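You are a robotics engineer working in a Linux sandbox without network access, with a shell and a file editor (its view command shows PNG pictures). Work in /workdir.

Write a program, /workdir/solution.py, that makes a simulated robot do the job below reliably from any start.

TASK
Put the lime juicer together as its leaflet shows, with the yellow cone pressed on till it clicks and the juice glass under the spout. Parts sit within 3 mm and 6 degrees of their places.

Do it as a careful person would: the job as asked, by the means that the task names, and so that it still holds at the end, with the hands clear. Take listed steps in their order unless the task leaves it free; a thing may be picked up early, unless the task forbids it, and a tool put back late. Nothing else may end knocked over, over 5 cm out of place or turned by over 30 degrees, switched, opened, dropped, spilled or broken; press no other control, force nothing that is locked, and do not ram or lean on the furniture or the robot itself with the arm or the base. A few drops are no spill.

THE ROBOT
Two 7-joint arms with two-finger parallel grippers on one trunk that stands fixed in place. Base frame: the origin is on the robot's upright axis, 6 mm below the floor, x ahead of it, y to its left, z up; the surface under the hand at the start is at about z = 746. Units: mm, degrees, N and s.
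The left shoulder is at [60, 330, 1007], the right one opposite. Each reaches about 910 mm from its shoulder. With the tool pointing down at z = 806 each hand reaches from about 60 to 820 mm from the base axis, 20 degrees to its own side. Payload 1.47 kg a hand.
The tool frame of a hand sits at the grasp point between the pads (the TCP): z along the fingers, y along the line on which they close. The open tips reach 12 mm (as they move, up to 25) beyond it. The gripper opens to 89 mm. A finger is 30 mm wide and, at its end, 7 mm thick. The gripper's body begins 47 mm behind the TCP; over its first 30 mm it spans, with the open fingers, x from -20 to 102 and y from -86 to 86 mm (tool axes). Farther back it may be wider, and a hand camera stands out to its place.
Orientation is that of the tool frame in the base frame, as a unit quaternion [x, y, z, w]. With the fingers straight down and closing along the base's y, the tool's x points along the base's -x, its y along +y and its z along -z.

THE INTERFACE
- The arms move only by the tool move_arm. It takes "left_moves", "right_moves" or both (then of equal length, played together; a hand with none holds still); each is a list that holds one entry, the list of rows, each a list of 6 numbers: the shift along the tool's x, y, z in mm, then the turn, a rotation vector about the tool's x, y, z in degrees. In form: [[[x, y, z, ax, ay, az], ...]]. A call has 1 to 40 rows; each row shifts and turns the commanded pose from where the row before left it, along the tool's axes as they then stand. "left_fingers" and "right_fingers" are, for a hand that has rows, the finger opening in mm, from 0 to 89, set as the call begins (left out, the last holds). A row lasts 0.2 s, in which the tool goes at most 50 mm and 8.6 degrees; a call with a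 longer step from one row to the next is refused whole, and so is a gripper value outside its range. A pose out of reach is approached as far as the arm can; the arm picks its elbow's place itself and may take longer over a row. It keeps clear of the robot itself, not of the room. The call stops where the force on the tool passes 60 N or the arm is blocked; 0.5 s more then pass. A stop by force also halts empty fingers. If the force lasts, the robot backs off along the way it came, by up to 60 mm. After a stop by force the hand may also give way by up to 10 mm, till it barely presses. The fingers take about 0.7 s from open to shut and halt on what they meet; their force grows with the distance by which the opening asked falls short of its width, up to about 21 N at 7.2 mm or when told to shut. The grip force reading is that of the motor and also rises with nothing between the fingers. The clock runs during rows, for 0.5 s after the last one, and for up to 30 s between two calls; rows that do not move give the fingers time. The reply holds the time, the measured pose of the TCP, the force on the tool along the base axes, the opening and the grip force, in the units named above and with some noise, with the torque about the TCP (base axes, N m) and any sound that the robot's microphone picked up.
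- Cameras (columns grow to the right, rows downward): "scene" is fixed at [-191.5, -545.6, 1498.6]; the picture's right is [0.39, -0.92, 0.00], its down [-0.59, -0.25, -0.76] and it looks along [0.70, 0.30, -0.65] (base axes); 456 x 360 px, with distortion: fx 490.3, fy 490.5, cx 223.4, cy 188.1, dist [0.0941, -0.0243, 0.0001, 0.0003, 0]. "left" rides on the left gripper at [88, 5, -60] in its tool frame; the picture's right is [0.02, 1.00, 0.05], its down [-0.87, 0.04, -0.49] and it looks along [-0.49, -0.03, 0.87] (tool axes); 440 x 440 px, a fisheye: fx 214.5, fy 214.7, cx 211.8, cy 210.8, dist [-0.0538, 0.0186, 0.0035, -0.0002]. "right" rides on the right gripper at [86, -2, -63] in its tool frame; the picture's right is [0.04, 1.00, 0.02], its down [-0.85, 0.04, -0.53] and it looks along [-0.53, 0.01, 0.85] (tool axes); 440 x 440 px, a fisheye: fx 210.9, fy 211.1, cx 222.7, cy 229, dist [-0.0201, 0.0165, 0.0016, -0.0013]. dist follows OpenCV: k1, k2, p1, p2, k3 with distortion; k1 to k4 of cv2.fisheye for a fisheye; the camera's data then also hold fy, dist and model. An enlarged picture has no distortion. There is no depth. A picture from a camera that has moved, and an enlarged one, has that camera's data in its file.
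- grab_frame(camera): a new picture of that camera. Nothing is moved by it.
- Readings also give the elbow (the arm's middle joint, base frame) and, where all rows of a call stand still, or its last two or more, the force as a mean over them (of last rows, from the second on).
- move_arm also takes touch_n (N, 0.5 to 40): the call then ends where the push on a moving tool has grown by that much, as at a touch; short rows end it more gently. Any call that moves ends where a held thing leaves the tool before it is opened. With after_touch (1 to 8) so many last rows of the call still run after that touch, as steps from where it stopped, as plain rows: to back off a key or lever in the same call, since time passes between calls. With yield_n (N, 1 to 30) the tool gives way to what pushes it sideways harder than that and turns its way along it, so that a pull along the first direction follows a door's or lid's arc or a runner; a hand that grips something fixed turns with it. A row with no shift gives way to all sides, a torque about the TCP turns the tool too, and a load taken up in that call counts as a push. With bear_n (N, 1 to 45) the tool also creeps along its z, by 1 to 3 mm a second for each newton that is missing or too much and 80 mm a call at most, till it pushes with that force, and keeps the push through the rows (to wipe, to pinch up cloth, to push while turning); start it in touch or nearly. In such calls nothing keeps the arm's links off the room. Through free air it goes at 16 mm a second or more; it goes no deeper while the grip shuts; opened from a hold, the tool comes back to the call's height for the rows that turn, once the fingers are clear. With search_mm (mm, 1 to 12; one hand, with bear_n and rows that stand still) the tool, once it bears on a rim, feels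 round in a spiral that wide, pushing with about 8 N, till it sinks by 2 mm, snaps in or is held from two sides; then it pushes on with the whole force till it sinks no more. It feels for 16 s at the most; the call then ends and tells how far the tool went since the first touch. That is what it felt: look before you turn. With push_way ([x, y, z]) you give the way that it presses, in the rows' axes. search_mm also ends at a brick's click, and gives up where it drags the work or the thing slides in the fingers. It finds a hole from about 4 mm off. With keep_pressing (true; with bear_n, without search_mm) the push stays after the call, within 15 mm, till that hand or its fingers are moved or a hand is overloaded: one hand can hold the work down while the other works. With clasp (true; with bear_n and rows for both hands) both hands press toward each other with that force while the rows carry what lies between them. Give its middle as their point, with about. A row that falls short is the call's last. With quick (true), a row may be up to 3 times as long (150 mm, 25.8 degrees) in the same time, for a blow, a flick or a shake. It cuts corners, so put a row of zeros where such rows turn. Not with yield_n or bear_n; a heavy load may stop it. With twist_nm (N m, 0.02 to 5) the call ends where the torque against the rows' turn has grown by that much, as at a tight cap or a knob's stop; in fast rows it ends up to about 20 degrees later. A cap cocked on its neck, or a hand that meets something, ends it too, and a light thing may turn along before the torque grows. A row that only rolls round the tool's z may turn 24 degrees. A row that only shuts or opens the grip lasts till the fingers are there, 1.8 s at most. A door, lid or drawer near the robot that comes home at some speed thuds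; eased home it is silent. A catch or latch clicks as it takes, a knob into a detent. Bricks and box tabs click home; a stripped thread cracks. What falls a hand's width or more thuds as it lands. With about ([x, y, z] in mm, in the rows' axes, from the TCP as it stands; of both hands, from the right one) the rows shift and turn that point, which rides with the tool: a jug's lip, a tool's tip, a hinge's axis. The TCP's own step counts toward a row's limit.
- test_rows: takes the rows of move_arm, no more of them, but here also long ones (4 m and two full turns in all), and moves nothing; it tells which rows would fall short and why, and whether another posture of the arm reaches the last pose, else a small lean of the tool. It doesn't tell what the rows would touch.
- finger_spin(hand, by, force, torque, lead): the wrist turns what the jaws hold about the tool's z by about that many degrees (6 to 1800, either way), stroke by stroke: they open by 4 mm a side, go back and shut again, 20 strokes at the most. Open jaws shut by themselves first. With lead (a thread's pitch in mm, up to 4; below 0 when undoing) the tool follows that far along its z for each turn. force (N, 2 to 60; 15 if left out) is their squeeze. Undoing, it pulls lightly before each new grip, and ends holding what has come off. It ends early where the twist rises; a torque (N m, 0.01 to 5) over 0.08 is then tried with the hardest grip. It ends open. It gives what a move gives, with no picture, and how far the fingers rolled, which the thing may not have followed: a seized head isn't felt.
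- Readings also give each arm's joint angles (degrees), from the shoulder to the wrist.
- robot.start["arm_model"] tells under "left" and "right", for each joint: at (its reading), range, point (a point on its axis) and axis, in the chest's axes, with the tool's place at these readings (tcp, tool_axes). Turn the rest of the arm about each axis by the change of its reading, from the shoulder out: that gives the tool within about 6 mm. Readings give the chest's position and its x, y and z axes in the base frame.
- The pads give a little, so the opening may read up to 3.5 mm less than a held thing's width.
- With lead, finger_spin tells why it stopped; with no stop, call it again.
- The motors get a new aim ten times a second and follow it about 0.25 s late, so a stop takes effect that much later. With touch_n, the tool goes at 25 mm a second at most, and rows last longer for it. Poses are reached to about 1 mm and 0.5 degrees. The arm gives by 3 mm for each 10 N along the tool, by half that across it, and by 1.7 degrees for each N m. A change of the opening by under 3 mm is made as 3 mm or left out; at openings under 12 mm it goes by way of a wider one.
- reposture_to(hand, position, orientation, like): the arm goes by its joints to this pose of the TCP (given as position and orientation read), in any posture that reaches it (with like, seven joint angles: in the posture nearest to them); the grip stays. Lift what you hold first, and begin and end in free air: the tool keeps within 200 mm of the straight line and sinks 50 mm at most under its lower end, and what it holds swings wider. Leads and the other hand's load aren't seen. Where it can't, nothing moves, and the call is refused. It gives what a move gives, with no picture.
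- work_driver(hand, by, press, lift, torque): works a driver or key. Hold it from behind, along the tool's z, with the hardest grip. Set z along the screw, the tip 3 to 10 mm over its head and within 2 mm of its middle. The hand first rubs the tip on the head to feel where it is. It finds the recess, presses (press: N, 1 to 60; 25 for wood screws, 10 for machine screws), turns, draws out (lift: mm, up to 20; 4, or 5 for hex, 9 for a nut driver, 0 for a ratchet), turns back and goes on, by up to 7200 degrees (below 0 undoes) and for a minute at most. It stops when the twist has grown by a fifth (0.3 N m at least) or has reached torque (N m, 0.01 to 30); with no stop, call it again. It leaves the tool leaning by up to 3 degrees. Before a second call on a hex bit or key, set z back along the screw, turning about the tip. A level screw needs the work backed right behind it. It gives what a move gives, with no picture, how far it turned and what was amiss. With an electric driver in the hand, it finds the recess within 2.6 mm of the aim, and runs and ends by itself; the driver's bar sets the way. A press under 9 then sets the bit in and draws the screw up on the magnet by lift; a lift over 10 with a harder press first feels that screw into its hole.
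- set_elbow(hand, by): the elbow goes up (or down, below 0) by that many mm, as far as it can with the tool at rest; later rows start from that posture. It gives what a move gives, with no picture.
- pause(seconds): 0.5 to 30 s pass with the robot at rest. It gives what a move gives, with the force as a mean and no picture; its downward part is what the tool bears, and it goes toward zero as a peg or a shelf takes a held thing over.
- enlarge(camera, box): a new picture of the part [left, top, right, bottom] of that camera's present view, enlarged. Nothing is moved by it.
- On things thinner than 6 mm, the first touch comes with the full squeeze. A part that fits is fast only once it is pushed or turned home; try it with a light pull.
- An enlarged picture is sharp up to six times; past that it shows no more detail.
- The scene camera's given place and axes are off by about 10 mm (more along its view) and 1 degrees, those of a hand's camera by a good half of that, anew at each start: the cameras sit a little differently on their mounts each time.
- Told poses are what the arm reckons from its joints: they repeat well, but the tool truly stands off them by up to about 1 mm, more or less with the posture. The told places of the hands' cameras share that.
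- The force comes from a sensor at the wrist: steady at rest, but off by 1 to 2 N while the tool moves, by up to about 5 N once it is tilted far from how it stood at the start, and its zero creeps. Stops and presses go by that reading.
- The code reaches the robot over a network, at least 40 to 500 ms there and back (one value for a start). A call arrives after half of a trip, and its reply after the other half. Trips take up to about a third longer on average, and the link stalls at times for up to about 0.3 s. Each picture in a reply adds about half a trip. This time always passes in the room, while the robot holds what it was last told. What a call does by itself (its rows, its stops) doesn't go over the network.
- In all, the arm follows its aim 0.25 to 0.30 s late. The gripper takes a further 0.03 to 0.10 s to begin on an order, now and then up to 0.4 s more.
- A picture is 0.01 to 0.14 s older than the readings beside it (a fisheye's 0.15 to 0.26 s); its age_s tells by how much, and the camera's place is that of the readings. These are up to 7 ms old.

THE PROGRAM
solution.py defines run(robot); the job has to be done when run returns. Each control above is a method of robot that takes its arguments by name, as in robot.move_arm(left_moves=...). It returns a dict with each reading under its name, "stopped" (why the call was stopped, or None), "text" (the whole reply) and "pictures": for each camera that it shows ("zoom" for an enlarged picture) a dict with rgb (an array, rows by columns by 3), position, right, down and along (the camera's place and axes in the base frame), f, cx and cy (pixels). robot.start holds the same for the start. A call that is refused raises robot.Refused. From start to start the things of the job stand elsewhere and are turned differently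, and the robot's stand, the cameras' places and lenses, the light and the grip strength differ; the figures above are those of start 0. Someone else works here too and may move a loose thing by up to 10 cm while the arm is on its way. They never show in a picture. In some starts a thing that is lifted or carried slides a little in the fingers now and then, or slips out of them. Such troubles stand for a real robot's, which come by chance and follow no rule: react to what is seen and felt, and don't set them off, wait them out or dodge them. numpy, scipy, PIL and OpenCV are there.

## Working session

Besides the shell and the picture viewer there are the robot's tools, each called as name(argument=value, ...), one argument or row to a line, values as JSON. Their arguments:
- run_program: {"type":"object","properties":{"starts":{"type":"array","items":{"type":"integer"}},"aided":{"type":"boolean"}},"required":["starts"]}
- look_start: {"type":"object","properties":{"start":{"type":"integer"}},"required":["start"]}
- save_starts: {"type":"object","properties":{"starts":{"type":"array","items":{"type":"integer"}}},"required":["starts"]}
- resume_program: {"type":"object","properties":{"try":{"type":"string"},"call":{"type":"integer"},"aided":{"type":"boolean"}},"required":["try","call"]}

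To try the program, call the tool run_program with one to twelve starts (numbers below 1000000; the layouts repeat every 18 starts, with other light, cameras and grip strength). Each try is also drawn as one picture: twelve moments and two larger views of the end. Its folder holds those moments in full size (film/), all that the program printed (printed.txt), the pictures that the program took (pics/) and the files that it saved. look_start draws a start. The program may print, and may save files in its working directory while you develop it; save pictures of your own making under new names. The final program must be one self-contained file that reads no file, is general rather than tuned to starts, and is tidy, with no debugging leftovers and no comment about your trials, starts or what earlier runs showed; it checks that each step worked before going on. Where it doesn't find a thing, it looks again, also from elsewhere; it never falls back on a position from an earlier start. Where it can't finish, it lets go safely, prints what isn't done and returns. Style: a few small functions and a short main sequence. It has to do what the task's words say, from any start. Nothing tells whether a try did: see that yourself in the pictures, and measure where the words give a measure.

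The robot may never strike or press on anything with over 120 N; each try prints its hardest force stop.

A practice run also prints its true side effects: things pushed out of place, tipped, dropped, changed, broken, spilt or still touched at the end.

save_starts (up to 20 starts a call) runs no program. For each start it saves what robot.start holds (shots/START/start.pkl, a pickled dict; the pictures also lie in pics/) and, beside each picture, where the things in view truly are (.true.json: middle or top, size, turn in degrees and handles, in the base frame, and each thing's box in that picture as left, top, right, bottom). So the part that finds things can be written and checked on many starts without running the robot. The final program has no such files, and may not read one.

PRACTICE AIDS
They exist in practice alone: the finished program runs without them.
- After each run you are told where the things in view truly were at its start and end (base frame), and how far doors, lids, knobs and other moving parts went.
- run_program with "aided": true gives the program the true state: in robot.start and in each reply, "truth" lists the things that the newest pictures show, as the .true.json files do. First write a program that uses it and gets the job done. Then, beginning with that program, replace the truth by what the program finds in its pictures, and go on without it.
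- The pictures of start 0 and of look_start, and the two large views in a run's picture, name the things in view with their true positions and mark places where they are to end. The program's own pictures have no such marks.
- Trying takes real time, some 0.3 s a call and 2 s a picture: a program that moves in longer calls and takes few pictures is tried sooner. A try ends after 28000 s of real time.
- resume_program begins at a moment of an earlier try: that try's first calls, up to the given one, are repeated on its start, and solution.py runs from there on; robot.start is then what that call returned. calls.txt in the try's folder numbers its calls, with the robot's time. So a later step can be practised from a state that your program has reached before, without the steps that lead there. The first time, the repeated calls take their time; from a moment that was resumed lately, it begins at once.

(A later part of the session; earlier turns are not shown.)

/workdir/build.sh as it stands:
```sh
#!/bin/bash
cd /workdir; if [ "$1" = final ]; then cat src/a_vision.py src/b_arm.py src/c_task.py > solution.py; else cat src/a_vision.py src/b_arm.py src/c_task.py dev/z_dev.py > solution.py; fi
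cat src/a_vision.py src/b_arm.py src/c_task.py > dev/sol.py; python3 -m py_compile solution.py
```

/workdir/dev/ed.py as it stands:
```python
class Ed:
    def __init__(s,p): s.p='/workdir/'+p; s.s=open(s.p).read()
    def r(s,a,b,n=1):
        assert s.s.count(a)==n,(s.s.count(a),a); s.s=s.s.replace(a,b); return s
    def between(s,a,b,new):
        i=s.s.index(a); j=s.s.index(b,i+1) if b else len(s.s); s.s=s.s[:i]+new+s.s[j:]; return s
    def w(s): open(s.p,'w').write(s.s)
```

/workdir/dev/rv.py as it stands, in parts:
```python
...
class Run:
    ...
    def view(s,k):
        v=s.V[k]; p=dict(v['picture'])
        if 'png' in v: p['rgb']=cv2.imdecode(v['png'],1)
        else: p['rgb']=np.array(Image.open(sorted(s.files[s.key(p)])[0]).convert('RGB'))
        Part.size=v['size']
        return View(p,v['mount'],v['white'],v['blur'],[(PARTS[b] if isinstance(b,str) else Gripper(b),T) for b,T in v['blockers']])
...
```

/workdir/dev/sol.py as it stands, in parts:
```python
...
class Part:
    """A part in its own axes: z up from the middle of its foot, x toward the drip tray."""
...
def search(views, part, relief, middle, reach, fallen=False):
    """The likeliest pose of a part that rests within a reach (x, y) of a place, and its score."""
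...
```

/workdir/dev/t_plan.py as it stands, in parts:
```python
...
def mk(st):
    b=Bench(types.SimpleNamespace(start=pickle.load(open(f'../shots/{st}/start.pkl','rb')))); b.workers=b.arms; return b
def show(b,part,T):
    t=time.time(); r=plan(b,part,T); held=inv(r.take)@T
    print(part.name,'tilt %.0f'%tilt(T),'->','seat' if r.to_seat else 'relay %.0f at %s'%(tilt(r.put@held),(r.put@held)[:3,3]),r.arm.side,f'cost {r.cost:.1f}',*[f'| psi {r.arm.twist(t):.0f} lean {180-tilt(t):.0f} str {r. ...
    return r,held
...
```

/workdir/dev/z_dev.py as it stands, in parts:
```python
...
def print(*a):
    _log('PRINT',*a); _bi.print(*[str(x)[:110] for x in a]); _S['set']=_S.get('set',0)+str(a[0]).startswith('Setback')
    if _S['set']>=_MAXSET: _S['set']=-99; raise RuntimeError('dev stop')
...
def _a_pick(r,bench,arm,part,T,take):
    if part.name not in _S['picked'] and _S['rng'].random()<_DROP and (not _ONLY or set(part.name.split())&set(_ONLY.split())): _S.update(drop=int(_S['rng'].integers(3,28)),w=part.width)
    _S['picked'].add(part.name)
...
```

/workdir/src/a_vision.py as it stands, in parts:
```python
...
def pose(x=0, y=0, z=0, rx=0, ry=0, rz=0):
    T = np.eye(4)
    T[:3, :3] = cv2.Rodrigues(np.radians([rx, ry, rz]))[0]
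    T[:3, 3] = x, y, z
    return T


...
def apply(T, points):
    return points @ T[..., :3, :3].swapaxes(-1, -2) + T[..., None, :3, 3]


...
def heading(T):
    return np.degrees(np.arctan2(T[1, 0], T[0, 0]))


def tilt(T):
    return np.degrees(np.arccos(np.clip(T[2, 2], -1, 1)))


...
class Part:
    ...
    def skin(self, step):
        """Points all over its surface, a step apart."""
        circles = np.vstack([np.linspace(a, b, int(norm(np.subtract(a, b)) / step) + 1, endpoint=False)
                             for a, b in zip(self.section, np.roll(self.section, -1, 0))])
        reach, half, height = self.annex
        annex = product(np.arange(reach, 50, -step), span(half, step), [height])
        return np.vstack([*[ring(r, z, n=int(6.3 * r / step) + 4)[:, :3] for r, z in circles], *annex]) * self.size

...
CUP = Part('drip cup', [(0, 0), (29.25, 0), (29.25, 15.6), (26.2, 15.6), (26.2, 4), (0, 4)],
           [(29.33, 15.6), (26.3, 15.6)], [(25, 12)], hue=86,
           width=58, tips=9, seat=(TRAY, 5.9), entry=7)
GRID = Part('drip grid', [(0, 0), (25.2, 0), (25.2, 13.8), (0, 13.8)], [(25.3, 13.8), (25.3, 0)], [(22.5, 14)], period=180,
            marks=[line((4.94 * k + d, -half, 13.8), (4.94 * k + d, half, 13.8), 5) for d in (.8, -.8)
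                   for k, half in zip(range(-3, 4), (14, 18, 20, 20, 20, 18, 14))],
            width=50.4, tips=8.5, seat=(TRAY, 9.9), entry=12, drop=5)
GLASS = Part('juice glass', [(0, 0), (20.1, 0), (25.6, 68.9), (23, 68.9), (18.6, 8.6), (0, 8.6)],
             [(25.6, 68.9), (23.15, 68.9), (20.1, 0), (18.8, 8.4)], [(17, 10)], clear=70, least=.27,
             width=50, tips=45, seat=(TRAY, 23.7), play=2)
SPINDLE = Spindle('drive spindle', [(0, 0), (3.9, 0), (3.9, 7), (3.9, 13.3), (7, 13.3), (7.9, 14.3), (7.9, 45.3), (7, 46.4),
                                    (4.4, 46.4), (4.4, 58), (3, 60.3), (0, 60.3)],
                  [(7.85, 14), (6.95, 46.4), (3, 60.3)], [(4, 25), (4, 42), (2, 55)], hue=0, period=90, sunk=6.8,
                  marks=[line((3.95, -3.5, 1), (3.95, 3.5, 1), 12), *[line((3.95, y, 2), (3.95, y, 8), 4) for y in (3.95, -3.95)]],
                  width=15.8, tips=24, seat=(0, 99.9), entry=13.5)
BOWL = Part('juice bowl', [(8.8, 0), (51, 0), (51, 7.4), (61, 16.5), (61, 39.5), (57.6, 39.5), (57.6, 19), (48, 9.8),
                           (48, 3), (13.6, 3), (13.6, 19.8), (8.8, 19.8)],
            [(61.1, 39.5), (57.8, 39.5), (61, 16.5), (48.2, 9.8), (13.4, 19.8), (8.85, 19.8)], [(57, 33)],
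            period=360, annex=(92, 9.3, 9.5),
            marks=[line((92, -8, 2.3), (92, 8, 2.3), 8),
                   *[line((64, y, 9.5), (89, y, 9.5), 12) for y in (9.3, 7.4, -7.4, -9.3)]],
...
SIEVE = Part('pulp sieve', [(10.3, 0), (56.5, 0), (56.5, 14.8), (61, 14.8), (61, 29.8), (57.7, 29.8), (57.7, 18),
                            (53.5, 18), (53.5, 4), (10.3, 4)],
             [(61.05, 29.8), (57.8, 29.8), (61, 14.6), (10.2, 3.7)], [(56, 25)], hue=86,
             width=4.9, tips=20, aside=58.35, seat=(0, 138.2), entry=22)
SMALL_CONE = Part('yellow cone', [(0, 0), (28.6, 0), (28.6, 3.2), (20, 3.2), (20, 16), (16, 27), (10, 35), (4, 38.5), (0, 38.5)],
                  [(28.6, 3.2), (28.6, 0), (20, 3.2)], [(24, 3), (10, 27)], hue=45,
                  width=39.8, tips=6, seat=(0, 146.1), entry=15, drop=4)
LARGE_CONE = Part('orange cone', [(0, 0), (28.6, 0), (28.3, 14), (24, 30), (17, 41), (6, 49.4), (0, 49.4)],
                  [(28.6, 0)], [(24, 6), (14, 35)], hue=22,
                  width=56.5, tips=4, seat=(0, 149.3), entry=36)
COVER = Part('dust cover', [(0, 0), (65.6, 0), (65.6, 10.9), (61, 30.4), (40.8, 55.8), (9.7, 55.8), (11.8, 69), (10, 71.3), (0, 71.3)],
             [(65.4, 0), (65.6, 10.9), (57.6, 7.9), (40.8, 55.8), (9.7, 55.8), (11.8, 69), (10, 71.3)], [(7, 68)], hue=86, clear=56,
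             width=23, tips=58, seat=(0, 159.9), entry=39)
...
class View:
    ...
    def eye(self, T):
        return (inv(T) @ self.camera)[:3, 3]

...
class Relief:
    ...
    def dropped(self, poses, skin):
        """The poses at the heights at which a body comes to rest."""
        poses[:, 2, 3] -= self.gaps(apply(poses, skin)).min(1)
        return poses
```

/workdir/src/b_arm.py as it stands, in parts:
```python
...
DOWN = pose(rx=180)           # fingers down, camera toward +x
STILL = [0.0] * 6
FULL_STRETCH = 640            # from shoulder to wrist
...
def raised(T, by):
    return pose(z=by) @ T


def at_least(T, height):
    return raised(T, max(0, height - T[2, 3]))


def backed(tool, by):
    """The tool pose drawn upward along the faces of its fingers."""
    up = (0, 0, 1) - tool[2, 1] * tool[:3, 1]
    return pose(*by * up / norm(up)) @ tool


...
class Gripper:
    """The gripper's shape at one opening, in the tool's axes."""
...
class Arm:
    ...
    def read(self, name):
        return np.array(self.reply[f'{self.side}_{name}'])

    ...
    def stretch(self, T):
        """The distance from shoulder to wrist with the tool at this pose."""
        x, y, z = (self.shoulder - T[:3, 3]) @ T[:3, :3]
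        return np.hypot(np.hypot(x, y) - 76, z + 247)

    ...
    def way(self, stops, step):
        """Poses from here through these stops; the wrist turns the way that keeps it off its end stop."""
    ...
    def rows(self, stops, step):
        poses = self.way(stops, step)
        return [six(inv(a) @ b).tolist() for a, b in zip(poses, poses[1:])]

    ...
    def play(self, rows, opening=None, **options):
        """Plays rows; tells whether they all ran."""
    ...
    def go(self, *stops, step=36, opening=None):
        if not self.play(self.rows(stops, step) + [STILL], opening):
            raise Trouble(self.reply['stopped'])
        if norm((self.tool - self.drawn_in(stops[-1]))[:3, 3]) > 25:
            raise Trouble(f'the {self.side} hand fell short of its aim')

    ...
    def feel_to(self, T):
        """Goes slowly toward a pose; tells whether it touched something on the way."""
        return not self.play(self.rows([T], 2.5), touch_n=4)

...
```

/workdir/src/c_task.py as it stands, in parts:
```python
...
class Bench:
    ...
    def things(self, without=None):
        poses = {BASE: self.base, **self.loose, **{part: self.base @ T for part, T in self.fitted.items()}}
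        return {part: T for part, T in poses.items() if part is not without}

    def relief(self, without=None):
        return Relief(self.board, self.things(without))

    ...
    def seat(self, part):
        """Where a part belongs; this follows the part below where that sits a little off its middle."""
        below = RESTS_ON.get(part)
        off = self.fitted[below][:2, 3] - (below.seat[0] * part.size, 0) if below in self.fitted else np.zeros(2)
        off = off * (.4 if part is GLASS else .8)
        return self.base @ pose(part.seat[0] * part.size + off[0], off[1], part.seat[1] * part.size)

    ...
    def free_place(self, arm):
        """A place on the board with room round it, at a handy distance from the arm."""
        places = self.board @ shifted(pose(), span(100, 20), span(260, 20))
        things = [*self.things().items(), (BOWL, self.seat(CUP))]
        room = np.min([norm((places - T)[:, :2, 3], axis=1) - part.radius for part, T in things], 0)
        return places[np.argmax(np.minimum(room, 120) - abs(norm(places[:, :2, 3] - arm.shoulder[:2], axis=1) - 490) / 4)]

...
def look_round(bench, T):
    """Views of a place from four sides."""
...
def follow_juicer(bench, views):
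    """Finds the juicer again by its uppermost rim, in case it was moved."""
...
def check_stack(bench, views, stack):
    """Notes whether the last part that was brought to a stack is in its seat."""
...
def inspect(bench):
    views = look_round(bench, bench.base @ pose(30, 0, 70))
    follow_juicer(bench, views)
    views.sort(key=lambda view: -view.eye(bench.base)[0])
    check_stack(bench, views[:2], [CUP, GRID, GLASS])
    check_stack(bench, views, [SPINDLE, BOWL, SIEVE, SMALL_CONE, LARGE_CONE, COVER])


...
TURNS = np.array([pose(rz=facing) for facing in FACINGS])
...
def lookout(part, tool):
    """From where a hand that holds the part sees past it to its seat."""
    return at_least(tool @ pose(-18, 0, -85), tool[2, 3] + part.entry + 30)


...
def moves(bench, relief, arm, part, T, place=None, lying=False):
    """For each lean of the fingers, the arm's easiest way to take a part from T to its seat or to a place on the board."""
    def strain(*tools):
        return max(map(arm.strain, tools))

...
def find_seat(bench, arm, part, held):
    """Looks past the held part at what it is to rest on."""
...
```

View /tmp/o.png

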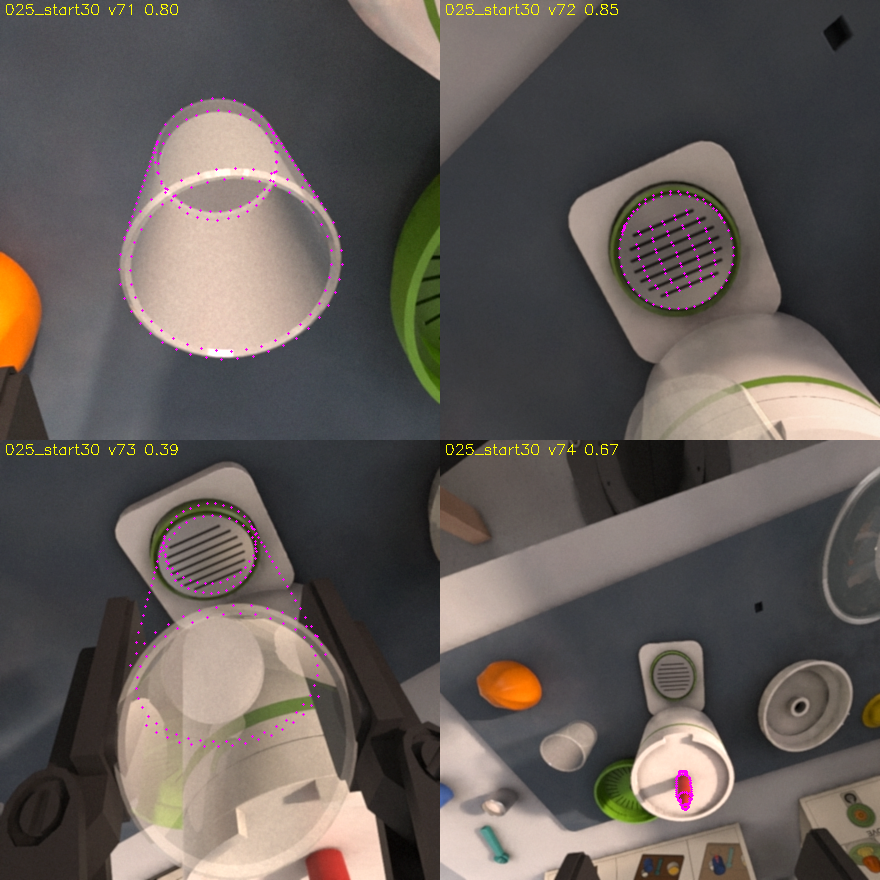

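```bash
cd /workdir
python3 - <<'E'
import sys; sys.path.insert(0,'/workdir/dev'); sys.path.insert(0,'/workdir')
from ed import Ed
Ed('src/a_vision.py').r('''    aside: float = 0          # and the distance from its axis
''','''    aside: float = 0          # the distance from its axis,
    brim: float = 0           # and the height below which a brim is in the fingers' way
''').r("width=39.8, tips=6, seat","width=39.8, tips=6, brim=5.5, seat").w()
Ed('src/b_arm.py').r('''        stretch, lean = self.stretch(T), 180 - tilt(T)
        return (1000 * (stretch > FULL_STRETCH or lean > 65) + (max(0, stretch - 595) / 18) ** 2
''','''        stretch, lean = self.stretch(T), 180 - tilt(T)
        across_body = max(-self.sign * (T[1, 3] - back * T[1, 2]) for back in (0, 247))
        return (1000 * (stretch > FULL_STRETCH or lean > 65 or across_body > 235) + (max(0, stretch - 595) / 18) ** 2
''').w()
e=Ed('src/c_task.py')
e.r('''    """Takes a hand up and out of the way, in front of its shoulder."""
    home = pose(*arm.shoulder + (330, 70 * arm.sign, 90)) @ DOWN
''','''    """Takes a hand up and to its own side, out of the other arm's way."""
    home = pose(*arm.shoulder, rz=35 * arm.sign) @ pose(360, 0, 90) @ DOWN
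''')
e.between('def carry(','# ---------------------------------------------------------------- finding things','''def safe_height(bench, part, held, tools, margin):
    """The height at which a hand, and the part that it holds, would be clear of other things at all of these poses."""
    points = apply(tools, np.vstack([Gripper(part.width).skin(), apply(held, part.skin(8))]))
    gaps = np.minimum(bench.relief().gaps(points, margin), points[..., 2] - bench.board[2, 3] - 65)
    return (tools[:, 2, 3] - gaps.min(1)).max() + 25


def carry(bench, arm, part, held, goal):
    """Takes a held part over whatever stands in its way."""
    height = max(safe_height(bench, part, held, arm.way([goal], 15), 24), goal[2, 3])
    gently = [backed(arm.aim, by) for by in (3, 8, 15, 25)]
    arm.go(*gently, at_least(gently[-1], height), at_least(goal, height), goal, step=30)


''')
e.r('''    carry(bench, arm, part, held, lookout(part, put))
    find_seat(bench, arm, part, held)
    arm.go(raised(put, part.entry + 23), step=20)
''','''    over = lookout(part, put)
    carry(bench, arm, part, held, at_least(over, safe_height(bench, part, held, over[None], 6)))
    find_seat(bench, arm, part, held)
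    arm.go(at_least(put, arm.aim[2, 3] - 7), raised(put, part.entry + 23), step=20)
''')
e.r('''            bench.last[part] = bench.base @ bench.fitted.pop(part)
        elif part in bench.loose:''','''            bench.loose[part] = bench.base @ bench.fitted.pop(part)
        elif part in bench.loose:''')
e.between('def inspect(','# ---------------------------------------------------------------- choosing','''def inspect(bench):
    """Looks at the juicer from all round and notes what is in its seat."""
    views = look_round(bench, bench.base @ pose(30, 0, 70))
    follow_juicer(bench, views)
    check_stack(bench, views, ON_BASE)
    if all(part in bench.things() for part in ON_BASE if part in bench.last):  # else a fallen part may hide the tray
        check_stack(bench, sorted(views, key=lambda view: -view.eye(bench.base)[0])[:2], ON_TRAY)


''')
e.r('''RESTS_ON = {GRID: CUP, GLASS: GRID, SIEVE''','''ON_TRAY = [CUP, GRID, GLASS]
ON_BASE = [SPINDLE, BOWL, SIEVE, SMALL_CONE, LARGE_CONE, COVER]
RESTS_ON = {GRID: CUP, GLASS: GRID, SIEVE''')
e.r('''    height = part.tips * part.size + 11 * sine if abs(lean) <= 90 else part.height - 6 - 11 * sine
''','''    if abs(lean) <= 90:
        height = max(part.tips * part.size + 11 * sine, part.brim + 15 * sine)
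    else:
        height = min(part.height - 6, part.tips + 14) - 11 * sine
''')
e.between('def moves(','    def strain(*tools)','''def moves(bench, relief, arm, part, T, place=None, tip=0):
    """For each lean of the fingers, the arm's easiest way to take a part from T to its seat, or to a place on the board.

    There it may be tipped: a little, so that it settles on its foot, or by 90 degrees, so that it lies.
    """
''')
e.r('''    to_seat = place is None
    goal = bench.seat(part) if to_seat else raised(place, part.radius * lying)
''','''    to_seat, lying = place is None, tip == 90
''')
e.r('''    leans = [lean for lean in (0, 7, 14, 21, 30, 45, 60, 90, 135) if lean <= 30 + tilt(T) * (part.radius < 50)]
''','''    most = 30 if part.radius > 50 else min(30 + tilt(T), 90 if part.brim else 135)
    leans = [lean for lean in (0, 7, 14, 21, 30, 45, 60, 90, 135) if lean <= most]
''')
e.r('''        rests = goal @ TURNS @ pose(ry=90 * np.sign(lean) * lying) @ pose(z=-part.height / 2 * lying)
''','''        stance = pose(ry=tip * np.sign(lean)) @ pose(z=-part.height / 2 * lying)
        rests = bench.seat(part) @ TURNS if to_seat else relief.dropped(place @ TURNS @ stance, part.skin(6))
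''')
e.r('''        for arm, lying in product(bench.workers, [False] * (part is not SPINDLE) + [True] * int(tilt(T) > 50)):
            options += moves(bench, relief, arm, part, T, bench.free_place(arm), lying)
''','''        tips = {0: part is not SPINDLE, 40: tilt(T) > 50 and part.height < 2 * part.radius, 90: tilt(T) > 50}
        for arm, tip in product(bench.workers, filter(tips.get, tips)):
            options += moves(bench, relief, arm, part, T, bench.free_place(arm), tip)
''')
e.r('''    arm.play(arm.rows([backed(arm.aim, 1.5)], 9) + [STILL] * 2, part.width + 13)
''','''    arm.play(arm.rows([backed(arm.aim, 1.5)], 9) + [STILL] * 2, max(part.width, arm.read('opening')) + 13)
''')
e.r('''    """Sets a held part on the board; gives its pose."""''','''    """Sets a held part on the board; gives the pose in which it will rest."""''')
e.r('''    arm.feel_to(raised(put, -10))
    return put @ held
''','''    arm.feel_to(raised(put, -10))
    T = put @ held
    return T if tilt(T) > 50 else pose(*T[:2, 3], bench.board[2, 3] - part.sunk, rz=heading(T))
''')
e.w()
E
./build.sh; grep -E "lowered|in_hand drip cup" runs/025_*/log.txt | grep -v "tries 1" | cut -c1-220; cat dev/t_plan.py | head -40; sed -n 1,30p dev/rv.py
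```

```text
runs/025_start24/log.txt:[54 127s]  in_hand drip cup v18 slid/firm/used [0.76, 0.73, 0.73] change [ 0.6 -0.1 -0.3 -0.1 -0.1 -0. ] [515.2  41.3 787.5] h2.0 t0.5 ERR [-0.9 -0.7  0. ] yaw 0.0 truetilt 0
runs/025_start24/log.txt:[184 426s]  lowered drive spindle tries 4 [ 0.3 -0.7 -1.5]
runs/025_start25/log.txt:[53 123s]  in_hand drip cup v18 slid/firm/used [0.84, 0.85, 0.85] change [ 0.3  1.   0.  -0.  -0.1 -0. ] [458.3  48.1 782.4] h20.3 t0.1 ERR [ 0.3  1.1 -0.7] yaw 0.0 truetilt 0
runs/025_start27/log.txt:[54 138s]  in_hand drip cup v18 slid/firm/used [0.87, 0.87, 0.87] change [-0.   0.5 -0.   0.1 -0.2 -0. ] [435.   26.7 780.6] h12.8 t0.1 ERR [ 1.  -0.3  0.4] yaw 0.0 truetilt 0
runs/025_start28/log.txt:[54 134s]  in_hand drip cup v18 slid/firm/used [0.78, 0.78, 0.78] change [ 0.7 -0.6  0.2 -0.1  0.2 -0. ] [466.8  23.2 789.1] h13.2 t0.3 ERR [-1.2  0.2 -0.3] yaw 0.0 truetilt 0
runs/025_start29/log.txt:[54 139s]  in_hand drip cup v18 slid/firm/used [0.74, 0.78, 0.78] change [ 0.7 -0.1 -0.3 -0.  -0.2  0. ] [380.3  40.5 789.6] h42.0 t0.5 ERR [-1.7  0.5  0.4] yaw 0.0 truetilt 0
runs/025_start30/log.txt:[54 135s]  in_hand drip cup v18 slid/firm/used [0.85, 0.85, 0.85] change [ 0.2 -0.  -0.1  0.  -0.1  0. ] [ 404.6 -126.   776. ] h-31.7 t0.3 ERR [ 0.5  1.  -0.5] yaw 0.0 truetilt 0
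from rv import *
import types,time
np.set_printoptions(precision=1,suppress=True,linewidth=220)
def mk(st):
    b=Bench(types.SimpleNamespace(start=pickle.load(open(f'../shots/{st}/start.pkl','rb')))); b.workers=b.arms; return b
def show(b,part,T):
    t=time.time(); r=plan(b,part,T); held=inv(r.take)@T
    print(part.name,'tilt %.0f'%tilt(T),'->','seat' if r.to_seat else 'relay %.0f at %s'%(tilt(r.put@held),(r.put@held)[:3,3]),r.arm.side,f'cost {r.cost:.1f}',*[f'| psi {r.arm.twist(t):.0f} lean {180-tilt(t):.0f} str {r.arm.stretch(t):.0f}' for t in r[2:4]],crowding(b.relief(part),np.array([r.take,raised(r.put,part.drop+1)]),part.width+16),'%.0fs'%(time.time()-t))
    return r,held
if __name__=='__main__':
    R=Run('18_6'); v=R.view(39); T=R.V[39]['uses'][-1][1]
    b=mk(6); b.base=pose(603.9,14.1,751.5,rz=162.4); b.board=pose(556,33,751.5,rz=-7.4)
    b.loose={COVER:pose(486,257,751.5),SIEVE:pose(589,-125,751.5),BOWL:pose(650,168,751.5,rz=-119),LARGE_CONE:pose(422,-169,751.5)}
    rest=lambda p,T:b.relief().dropped(T[None],p.skin(2))[0]
    for part,T in [(SPINDLE,T),(CUP,rest(CUP,pose(450,-70,rx=180))),(GRID,rest(GRID,pose(450,-70,rx=180))),(GLASS,rest(GLASS,pose(450,-70,ry=85.5))),(SMALL_CONE,rest(SMALL_CONE,pose(450,-70,ry=118)))]:
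        for _ in range(4):
            r,held=show(b,part,T)
            if r.to_seat: break
            T=r.put@held
"""load views of a run; overlay. usage: rv.py RUN v1 v2 ... [-n no overlay] -> /tmp/o.png"""
import sys,glob,pickle,json,os
sys.path.insert(0,'/workdir/dev')
from sol import *
import sol
from PIL import Image
PARTS={p.name:p for p in vars(sol).values() if isinstance(p,Part)}
class Run:
    def __init__(s,name):
        r,_,st=str(name).partition('_'); s.dir=glob.glob(f'/workdir/runs/{int(r):03d}_start{st or "*"}')[0]
        s.V=pickle.load(open(s.dir+'/views.pkl','rb'))
        s.files={}
        for f in glob.glob(s.dir+'/pics/*.json'):
            if 'true' in f: continue
            d=json.load(open(f)); s.files.setdefault(s.key(d),[]).append(f[:-5]+'.png')
    def key(s,d): return (tuple(np.round(d['position'],1)),round(d['f'],1),round(d['cx'],1))
    def view(s,k):
        v=s.V[k]; p=dict(v['picture'])
        if 'png' in v: p['rgb']=cv2.imdecode(v['png'],1)
        else: p['rgb']=np.array(Image.open(sorted(s.files[s.key(p)])[0]).convert('RGB'))
        Part.size=v['size']
        return View(p,v['mount'],v['white'],v['blur'],[(PARTS[b] if isinstance(b,str) else Gripper(b),T) for b,T in v['blockers']])
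def draw(view,uses,sc=1.5,label=''):
    im=view.picture['rgb'].astype(np.float32); im=np.uint8(np.clip(im*min(3,235/np.percentile(im,99)),0,255))
    im=cv2.resize(im,None,fx=sc,fy=sc,interpolation=cv2.INTER_CUBIC)
    for i,(name,T,*score) in enumerate(uses):
        e=view.edges(PARTS[name],T)
        for x,y in (view.pixels(T,e[:,:3])+.5)*sc-.5: cv2.circle(im,(int(round(x)),int(round(y))),1,[(255,0,255),(0,255,255),(255,255,0)][i%3],-1)
    cv2.putText(im,label,(4,14),0,.5,(255,255,0),1)
    return im
```

```bash
cd /workdir && export OMP_NUM_THREADS=1; grep -v '   mv' runs/025_start24/log.txt | awk -F'[][ ]' '$2>=163 && $2<=188' | cut -c1-220; grep -v '   mv' runs/024_start25/log.txt | awk -F'[][ ]' '$2>=44 && $2<=70' | grep -E "cup|base" | cut -c1-220; cd dev; cat > t_plan2.py <<'E'
from t_plan import *
b=mk(6); Part.size=1.01; b.base=pose(603.9,14.1,751.5,rz=162.4); b.board=pose(556,33,751.5,rz=-7.4)
b.loose={COVER:pose(486,257,751.5)}
rest=lambda p,T:b.relief().dropped(T[None],p.skin(2))[0]
for part,T in [(SMALL_CONE,rest(SMALL_CONE,pose(703,269,rz=a)@pose(ry=119))) for a in (0,90,180,270)]+[(LARGE_CONE,rest(LARGE_CONE,pose(450,-70,ry=180))),(CUP,rest(CUP,pose(450,-70,rx=180)))]:
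    for _ in range(4):
        r,held=show(b,part,T)
        if r.to_seat: break
        T=r.put@held
        if tilt(T)<50: T=pose(*T[:2,3],751.5)
    print()
E
python3 t_plan2.py; python3 rv.py 024_25:16 17 18 19
```

```text
[163 396s]  spot drive spindle v52 score 0.79 [592.   16.8 859.3] h-7.2 t0.9 ERR [-0.4 -0.2 -1.7] yaw 10.8 truetilt 0
[163 396s] UNSEATED drive spindle [12.9  0.7 11.5] t0.9
[168 406s]  spot juicer base v53 score 0.93 [603.8  13.1 752. ] h162.5 t0.0 ERR [ 0.4 -0.4 -0.3] yaw 0.5 truetilt 0
[170 407s]  in_hand drive spindle v54 slid/firm/used [0.77, 0.76, 0.79] change [-0.5 -0.3  0.1 -0.1 -0.   8.3] [604.4  13.4 883.5] h-26.0 t0.2 ERR [-1.5 -0.6 -1.6] yaw 2.0 truetilt 1
[174 412s]  in_hand drive spindle v55 slid/firm/used [0.78, 0.78, 0.77] change [ 0.1  0.2 -0.   0.1 -0.   0.6] [604.6  12.7 871.5] h-18.5 t0.4 ERR [-1.6 -1.2 -1.6] yaw 1.5 truetilt 1
[178 417s]  in_hand drive spindle v56 slid/firm/used [0.77, 0.77, 0.76] change [ 0.4 -0.3 -0.1  0.  -0.   0.7] [605.3  13.4 871.8] h-18.2 t0.5 ERR [-0.8 -0.8 -1.3] yaw 0.8 truetilt 1
[182 421s]  in_hand drive spindle v57 slid/firm/used [0.76, 0.76, 0.76] change [-0.3  0.   0.  -0.  -0.  -0.1] [605.   12.4 871.4] h-17.5 t0.3 ERR [-1.1 -0.5 -1.6] yaw 1.5 truetilt 1
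[184 426s]  lowered drive spindle tries 4 [ 0.3 -0.7 -1.5]
[187 429s]  spot drive spindle v58 score 0.82 [604.4  12.8 847.8] h-17.8 t0.0 ERR [ 0.4 -1.2 -0.2] yaw 1.2 truetilt 0
[187 429s]  seated drive spindle [-0.6  0.1 -0. ] t0.0
[187 429s] PLAN juice glass right cost 0.1 | psi 107 lean 0 str 383 | psi 103 lean 0 str 519 crowd [0. 0.]
[46 112s]  spot drip cup v16 score 0.03 [404.8 -53.1 746.9] h11.7 t0.0 ERR [-79.2  -0.1  -0.2] yaw 0.0 truetilt 0
[46 112s] PRINT Setback: the drip cup is not where it should be.
[56 125s]  search juicer base  v17.. 0.92 cpu 4 [555.2  64.7 746.9] h-169.4 t0.0 ERR [-0.2  0.2  0.5] yaw -0.4 truetilt 0
[56 125s]  search drip cup  v17.. 0.54 cpu 0 [458.5  47.4 752.8] h-169.4 t0.0 ERR [-25.5 100.4   5.7] yaw 0.0 truetilt 0
[56 125s] INSPECT drip cup v17 0.54 [458.5  47.4 752.8] h-169.4 t0.0 ERR [-25.5 100.4   5.7] yaw 0.0 truetilt 0
[66 155s]  search drip cup  v21.. 0.75 cpu 1 [485.1 -52.3 746.9] h11.7 t0.0 ERR [ 1.1  0.7 -0.3] yaw 0.0 truetilt 0Traceback (most recent call last):
  File "/workdir/dev/t_plan2.py", line 7, in <module>
    r,held=show(b,part,T)
           ~~~~^^^^^^^^^^
  File "/workdir/dev/t_plan.py", line 7, in show
    t=time.time(); r=plan(b,part,T); held=inv(r.take)@T
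                     ~~~~^^^^^^^^^^
  File "/workdir/dev/sol.py", line 1042, in plan
    raise Trouble(f'no hand can take the {part.name} as it lies')
sol.Trouble: no hand can take the yellow cone as it lies
```

View /tmp/o.png

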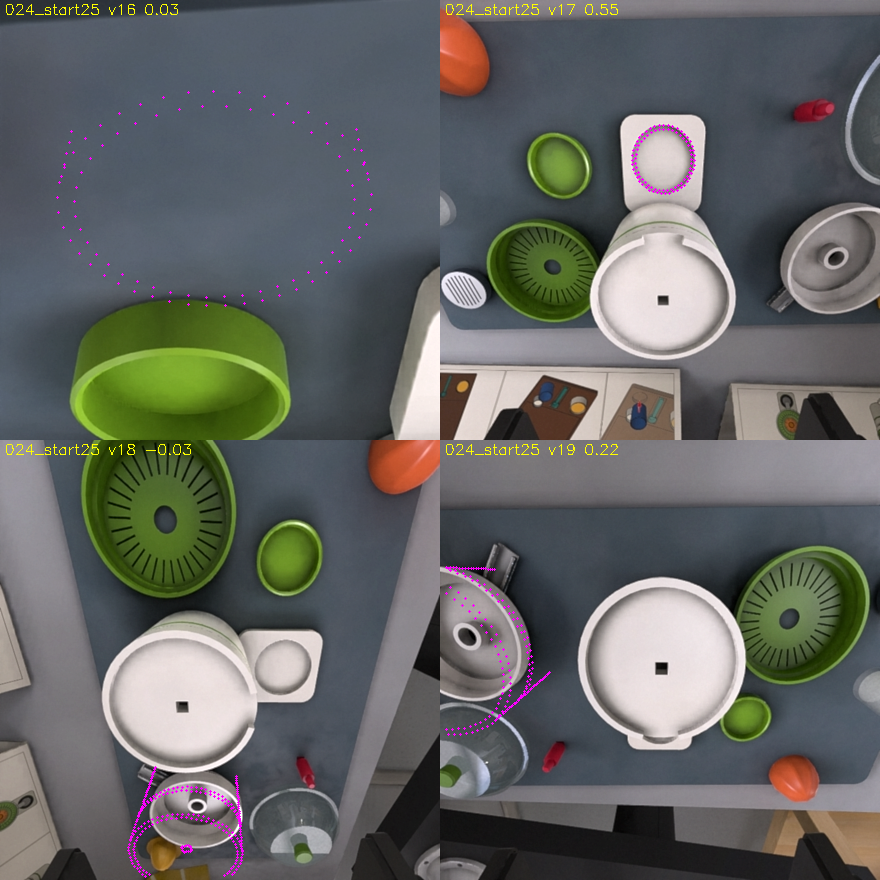

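```bash
cd /workdir && python3 - <<'E'
import re,glob,collections,numpy as np
D=collections.defaultdict(lambda:([],[]));S=collections.defaultdict(lambda:([],[]))
for f in glob.glob('runs/02[0-9]_*/log.txt'):
    for l in open(f):
        for pat,X in ((r'INSPECT (.*) v\d+ (\S+) .*ERR \[(.*)\]',D),(r' spot (.*) v\d+ score (\S+) .*ERR \[(.*)\]',S)):
            m=re.search(pat,l)
            if m: X[m[1]][int(np.linalg.norm([float(x) for x in m[3].split()])>9)].append(float(m[2]))
for X in D,S:
    for k,(a,b) in X.items(): print(k,len(a),'true lowest',sorted(a)[:6],'false highest',sorted(b)[::-1][:5])
    print()
E
grep -v '   mv' runs/024_start25/log.txt | awk -F'[][ ]' '$2>=70 && $2<=110' | grep -E "cup|base" | cut -c1-200
```

```text
drip grid 8 true lowest [0.71, 0.71, 0.73, 0.75, 0.79, 0.79] false highest [0.26, 0.26, 0.26, 0.24, 0.23]
drive spindle 7 true lowest [0.21, 0.64, 0.68, 0.69, 0.69, 0.7] false highest [0.58, 0.06, 0.06]
juice glass 29 true lowest [0.24, 0.3, 0.34, 0.35, 0.37, 0.38] false highest [0.36, 0.35, 0.34, 0.34, 0.29]
yellow cone 2 true lowest [0.53, 0.7] false highest [0.23, 0.22, 0.21, 0.18]
dust cover 9 true lowest [0.71, 0.76, 0.8, 0.81, 0.81, 0.82] false highest []
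drip cup 3 true lowest [0.89, 0.94, 0.94] false highest [0.54, 0.48, 0.46]
pulp sieve 1 true lowest [0.91] false highest [0.58, 0.58, 0.58, 0.34, 0.32]
juice bowl 2 true lowest [0.29, 0.3] false highest [0.42, 0.38, 0.38, 0.34]

juicer base 181 true lowest [0.51, 0.52, 0.52, 0.52, 0.55, 0.58] false highest [0.96, 0.96, 0.94, 0.94, 0.94]
drip cup 58 true lowest [0.79, 0.81, 0.84, 0.86, 0.87, 0.87] false highest [0.03, 0.03]
drip grid 66 true lowest [0.68, 0.69, 0.7, 0.7, 0.74, 0.74] false highest [0.54]
drive spindle 48 true lowest [0.39, 0.53, 0.54, 0.56, 0.61, 0.64] false highest []
juice glass 40 true lowest [0.33, 0.35, 0.36, 0.37, 0.37, 0.39] false highest [0.13, 0.12, 0.08, 0.06, 0.06]
juice bowl 45 true lowest [0.67, 0.7, 0.71, 0.72, 0.73, 0.75] false highest []
pulp sieve 37 true lowest [0.62, 0.62, 0.64, 0.64, 0.64, 0.64] false highest []
yellow cone 34 true lowest [0.62, 0.64, 0.73, 0.74, 0.74, 0.75] false highest [0.3, 0.02]
orange cone 19 true lowest [0.69, 0.75, 0.78, 0.81, 0.82, 0.82] false highest []
dust cover 18 true lowest [0.68, 0.71, 0.72, 0.73, 0.73, 0.76] false highest []

[75 193s]  search drip cup  v25.. 0.93 cpu 1 [483.9 -51.8 746.9] h11.7 t0.0 ERR [-0.1  1.2 -0.3] yaw 0.0 truetilt 0
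[75 193s] HUNT drip cup v25 0.93 [483.9 -51.8 746.9] h11.7 t0.0 ERR [-0.1  1.2 -0.3] yaw 0.0 truetilt 0
[75 193s] PLAN drip cup left cost 1.6 | psi -116 lean 7 str 481 | psi -134 lean 7 str 392 crowd [0.  0.5]
[79 202s]  spot drip cup v29 score 0.97 [482.2 -52.5 746.9] h11.7 t0.0 ERR [-1.8  0.5 -0.3] yaw 0.0 truetilt 0
[84 211s]  spot juicer base v30 score 0.71 [555.1  64.9 746.9] h-169.4 t0.0 ERR [-0.4  0.5  0.5] yaw -0.4 truetilt 0
[86 212s]  in_hand drip cup v31 slid/firm/used [0.86, 0.85, 0.85] change [ 0.1  0.1 -0.4  0.2 -0.1 -0. ] [459.6  47.4 782.8] h0.4 t0.2 ERR [-2.4  0.4  0.6] yaw 0.0 truetilt 0
[90 217s]  in_hand drip cup v32 slid/firm/used [0.86, 0.81, 0.81] change [ 0.9  0.1 -0.6  0.  -0.2  0. ] [458.6  47.  770.2] h0.4 t0.4 ERR [-3.4 -0.   1.1] yaw 0.0 truetilt 0
[94 221s]  in_hand drip cup v33 slid/firm/used [0.86, 0.81, 0.81] change [ 1.2  0.5 -0.3 -0.2 -0.1  0. ] [458.4  47.5 770.1] h0.4 t0.2 ERR [-4.6  0.5  1. ] yaw 0.0 truetilt 1
[98 224s] SLID drip cup v34 slid/firm/used [0.88, 0.8, 0.88] change [-3.5 -0.7  2.8  0.  -1.1  0. ] [463.1  48.3 767.5] h0.4 t1.1 ERR [-0.1  0.3 -1.6] yaw 0.0 truetilt 1
[100 228s]  lowered drip cup tries 4 [-1.   0.6 -0.9]
[103 231s]  spot drip cup v35 score 0.95 [459.7  47.9 752.8] h0.4 t0.1 ERR [-1.3  0.9 -0.3] yaw 0.0 truetilt 0
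[103 231s]  seated drip cup [-0.2 -0.7 -0. ] t0.1
```

```bash
cd /workdir && export OMP_NUM_THREADS=1; python3 - <<'E'
import sys; sys.path.insert(0,'/workdir/dev'); sys.path.insert(0,'/workdir')
from ed import Ed
Ed('src/c_task.py').r("if score > (.6 if part in bench.fitted else 1) * part.least and","if score > (.6 * part.least if part in bench.fitted else part.least + .12) and").w()
Ed('dev/t_plan2.py').r("        r,held=show(b,part,T)\n","        try: r,held=show(b,part,T)\n        except Trouble as e: print(e); break\n").w()
E
./build.sh; cd dev; python3 t_plan2.py
```

```text
no hand can take the yellow cone as it lies

yellow cone tilt 119 -> relay 40 at [ 433.6 -132.6  770.1] left cost 29.2 | psi 93 lean 29 str 573 | psi 73 lean 50 str 498 [0. 0.] 1s
yellow cone tilt 0 -> seat left cost 0.0 | psi 1 lean 0 str 519 | psi 3 lean 0 str 578 [0. 0.] 0s

yellow cone tilt 119 -> relay 40 at [ 433.6 -132.6  770.1] left cost 29.8 | psi 6 lean 29 str 439 | psi 94 lean 50 str 539 [0. 0.] 1s
yellow cone tilt 0 -> seat left cost 0.0 | psi 1 lean 0 str 519 | psi 3 lean 0 str 578 [0. 0.] 0s

yellow cone tilt 119 -> relay 40 at [ 433.6 -132.6  770.1] left cost 29.3 | psi -82 lean 29 str 600 | psi -86 lean 50 str 539 [0. 0.] 1s
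yellow cone tilt 0 -> seat left cost 0.0 | psi 1 lean 0 str 519 | psi 3 lean 0 str 578 [0. 0.] 0s

orange cone tilt 180 -> relay 90 at [ 493.2 -127.8  780.4] right cost 76.0 | psi -63 lean 45 str 505 | psi -63 lean 45 str 353 [0. 0.] 2s
orange cone tilt 90 -> relay 40 at [ 513.  -142.9  770.1] right cost 18.6 | psi -60 lean 30 str 491 | psi -59 lean 20 str 382 [0. 0.] 1s
orange cone tilt 0 -> seat left cost 0.0 | psi 6 lean 0 str 579 | psi 3 lean 0 str 578 [0. 0.] 0s

drip cup tilt 180 -> relay 90 at [ 517.2 -149.6  781. ] right cost 76.1 | psi 106 lean 45 str 379 | psi 103 lean 45 str 489 [0. 0.] 2s
drip cup tilt 90 -> relay 40 at [ 513.  -142.9  770.5] right cost 18.6 | psi -82 lean 30 str 410 | psi -81 lean 20 str 433 [0. 0.] 2s
drip cup tilt 0 -> seat right cost 1.3 | psi 117 lean 7 str 400 | psi 123 lean 7 str 493 [0.  0.5] 0s
```

```bash
cd /workdir && sed -i "s/^_MAXSET=.*/_MAXSET=4; _DROP=.9; _SHIFT=0; _ONLY='cone cover'/; s/integers(3,28)/integers(8,22)/" dev/z_dev.py && ./build.sh
```

```text
(no output)
```

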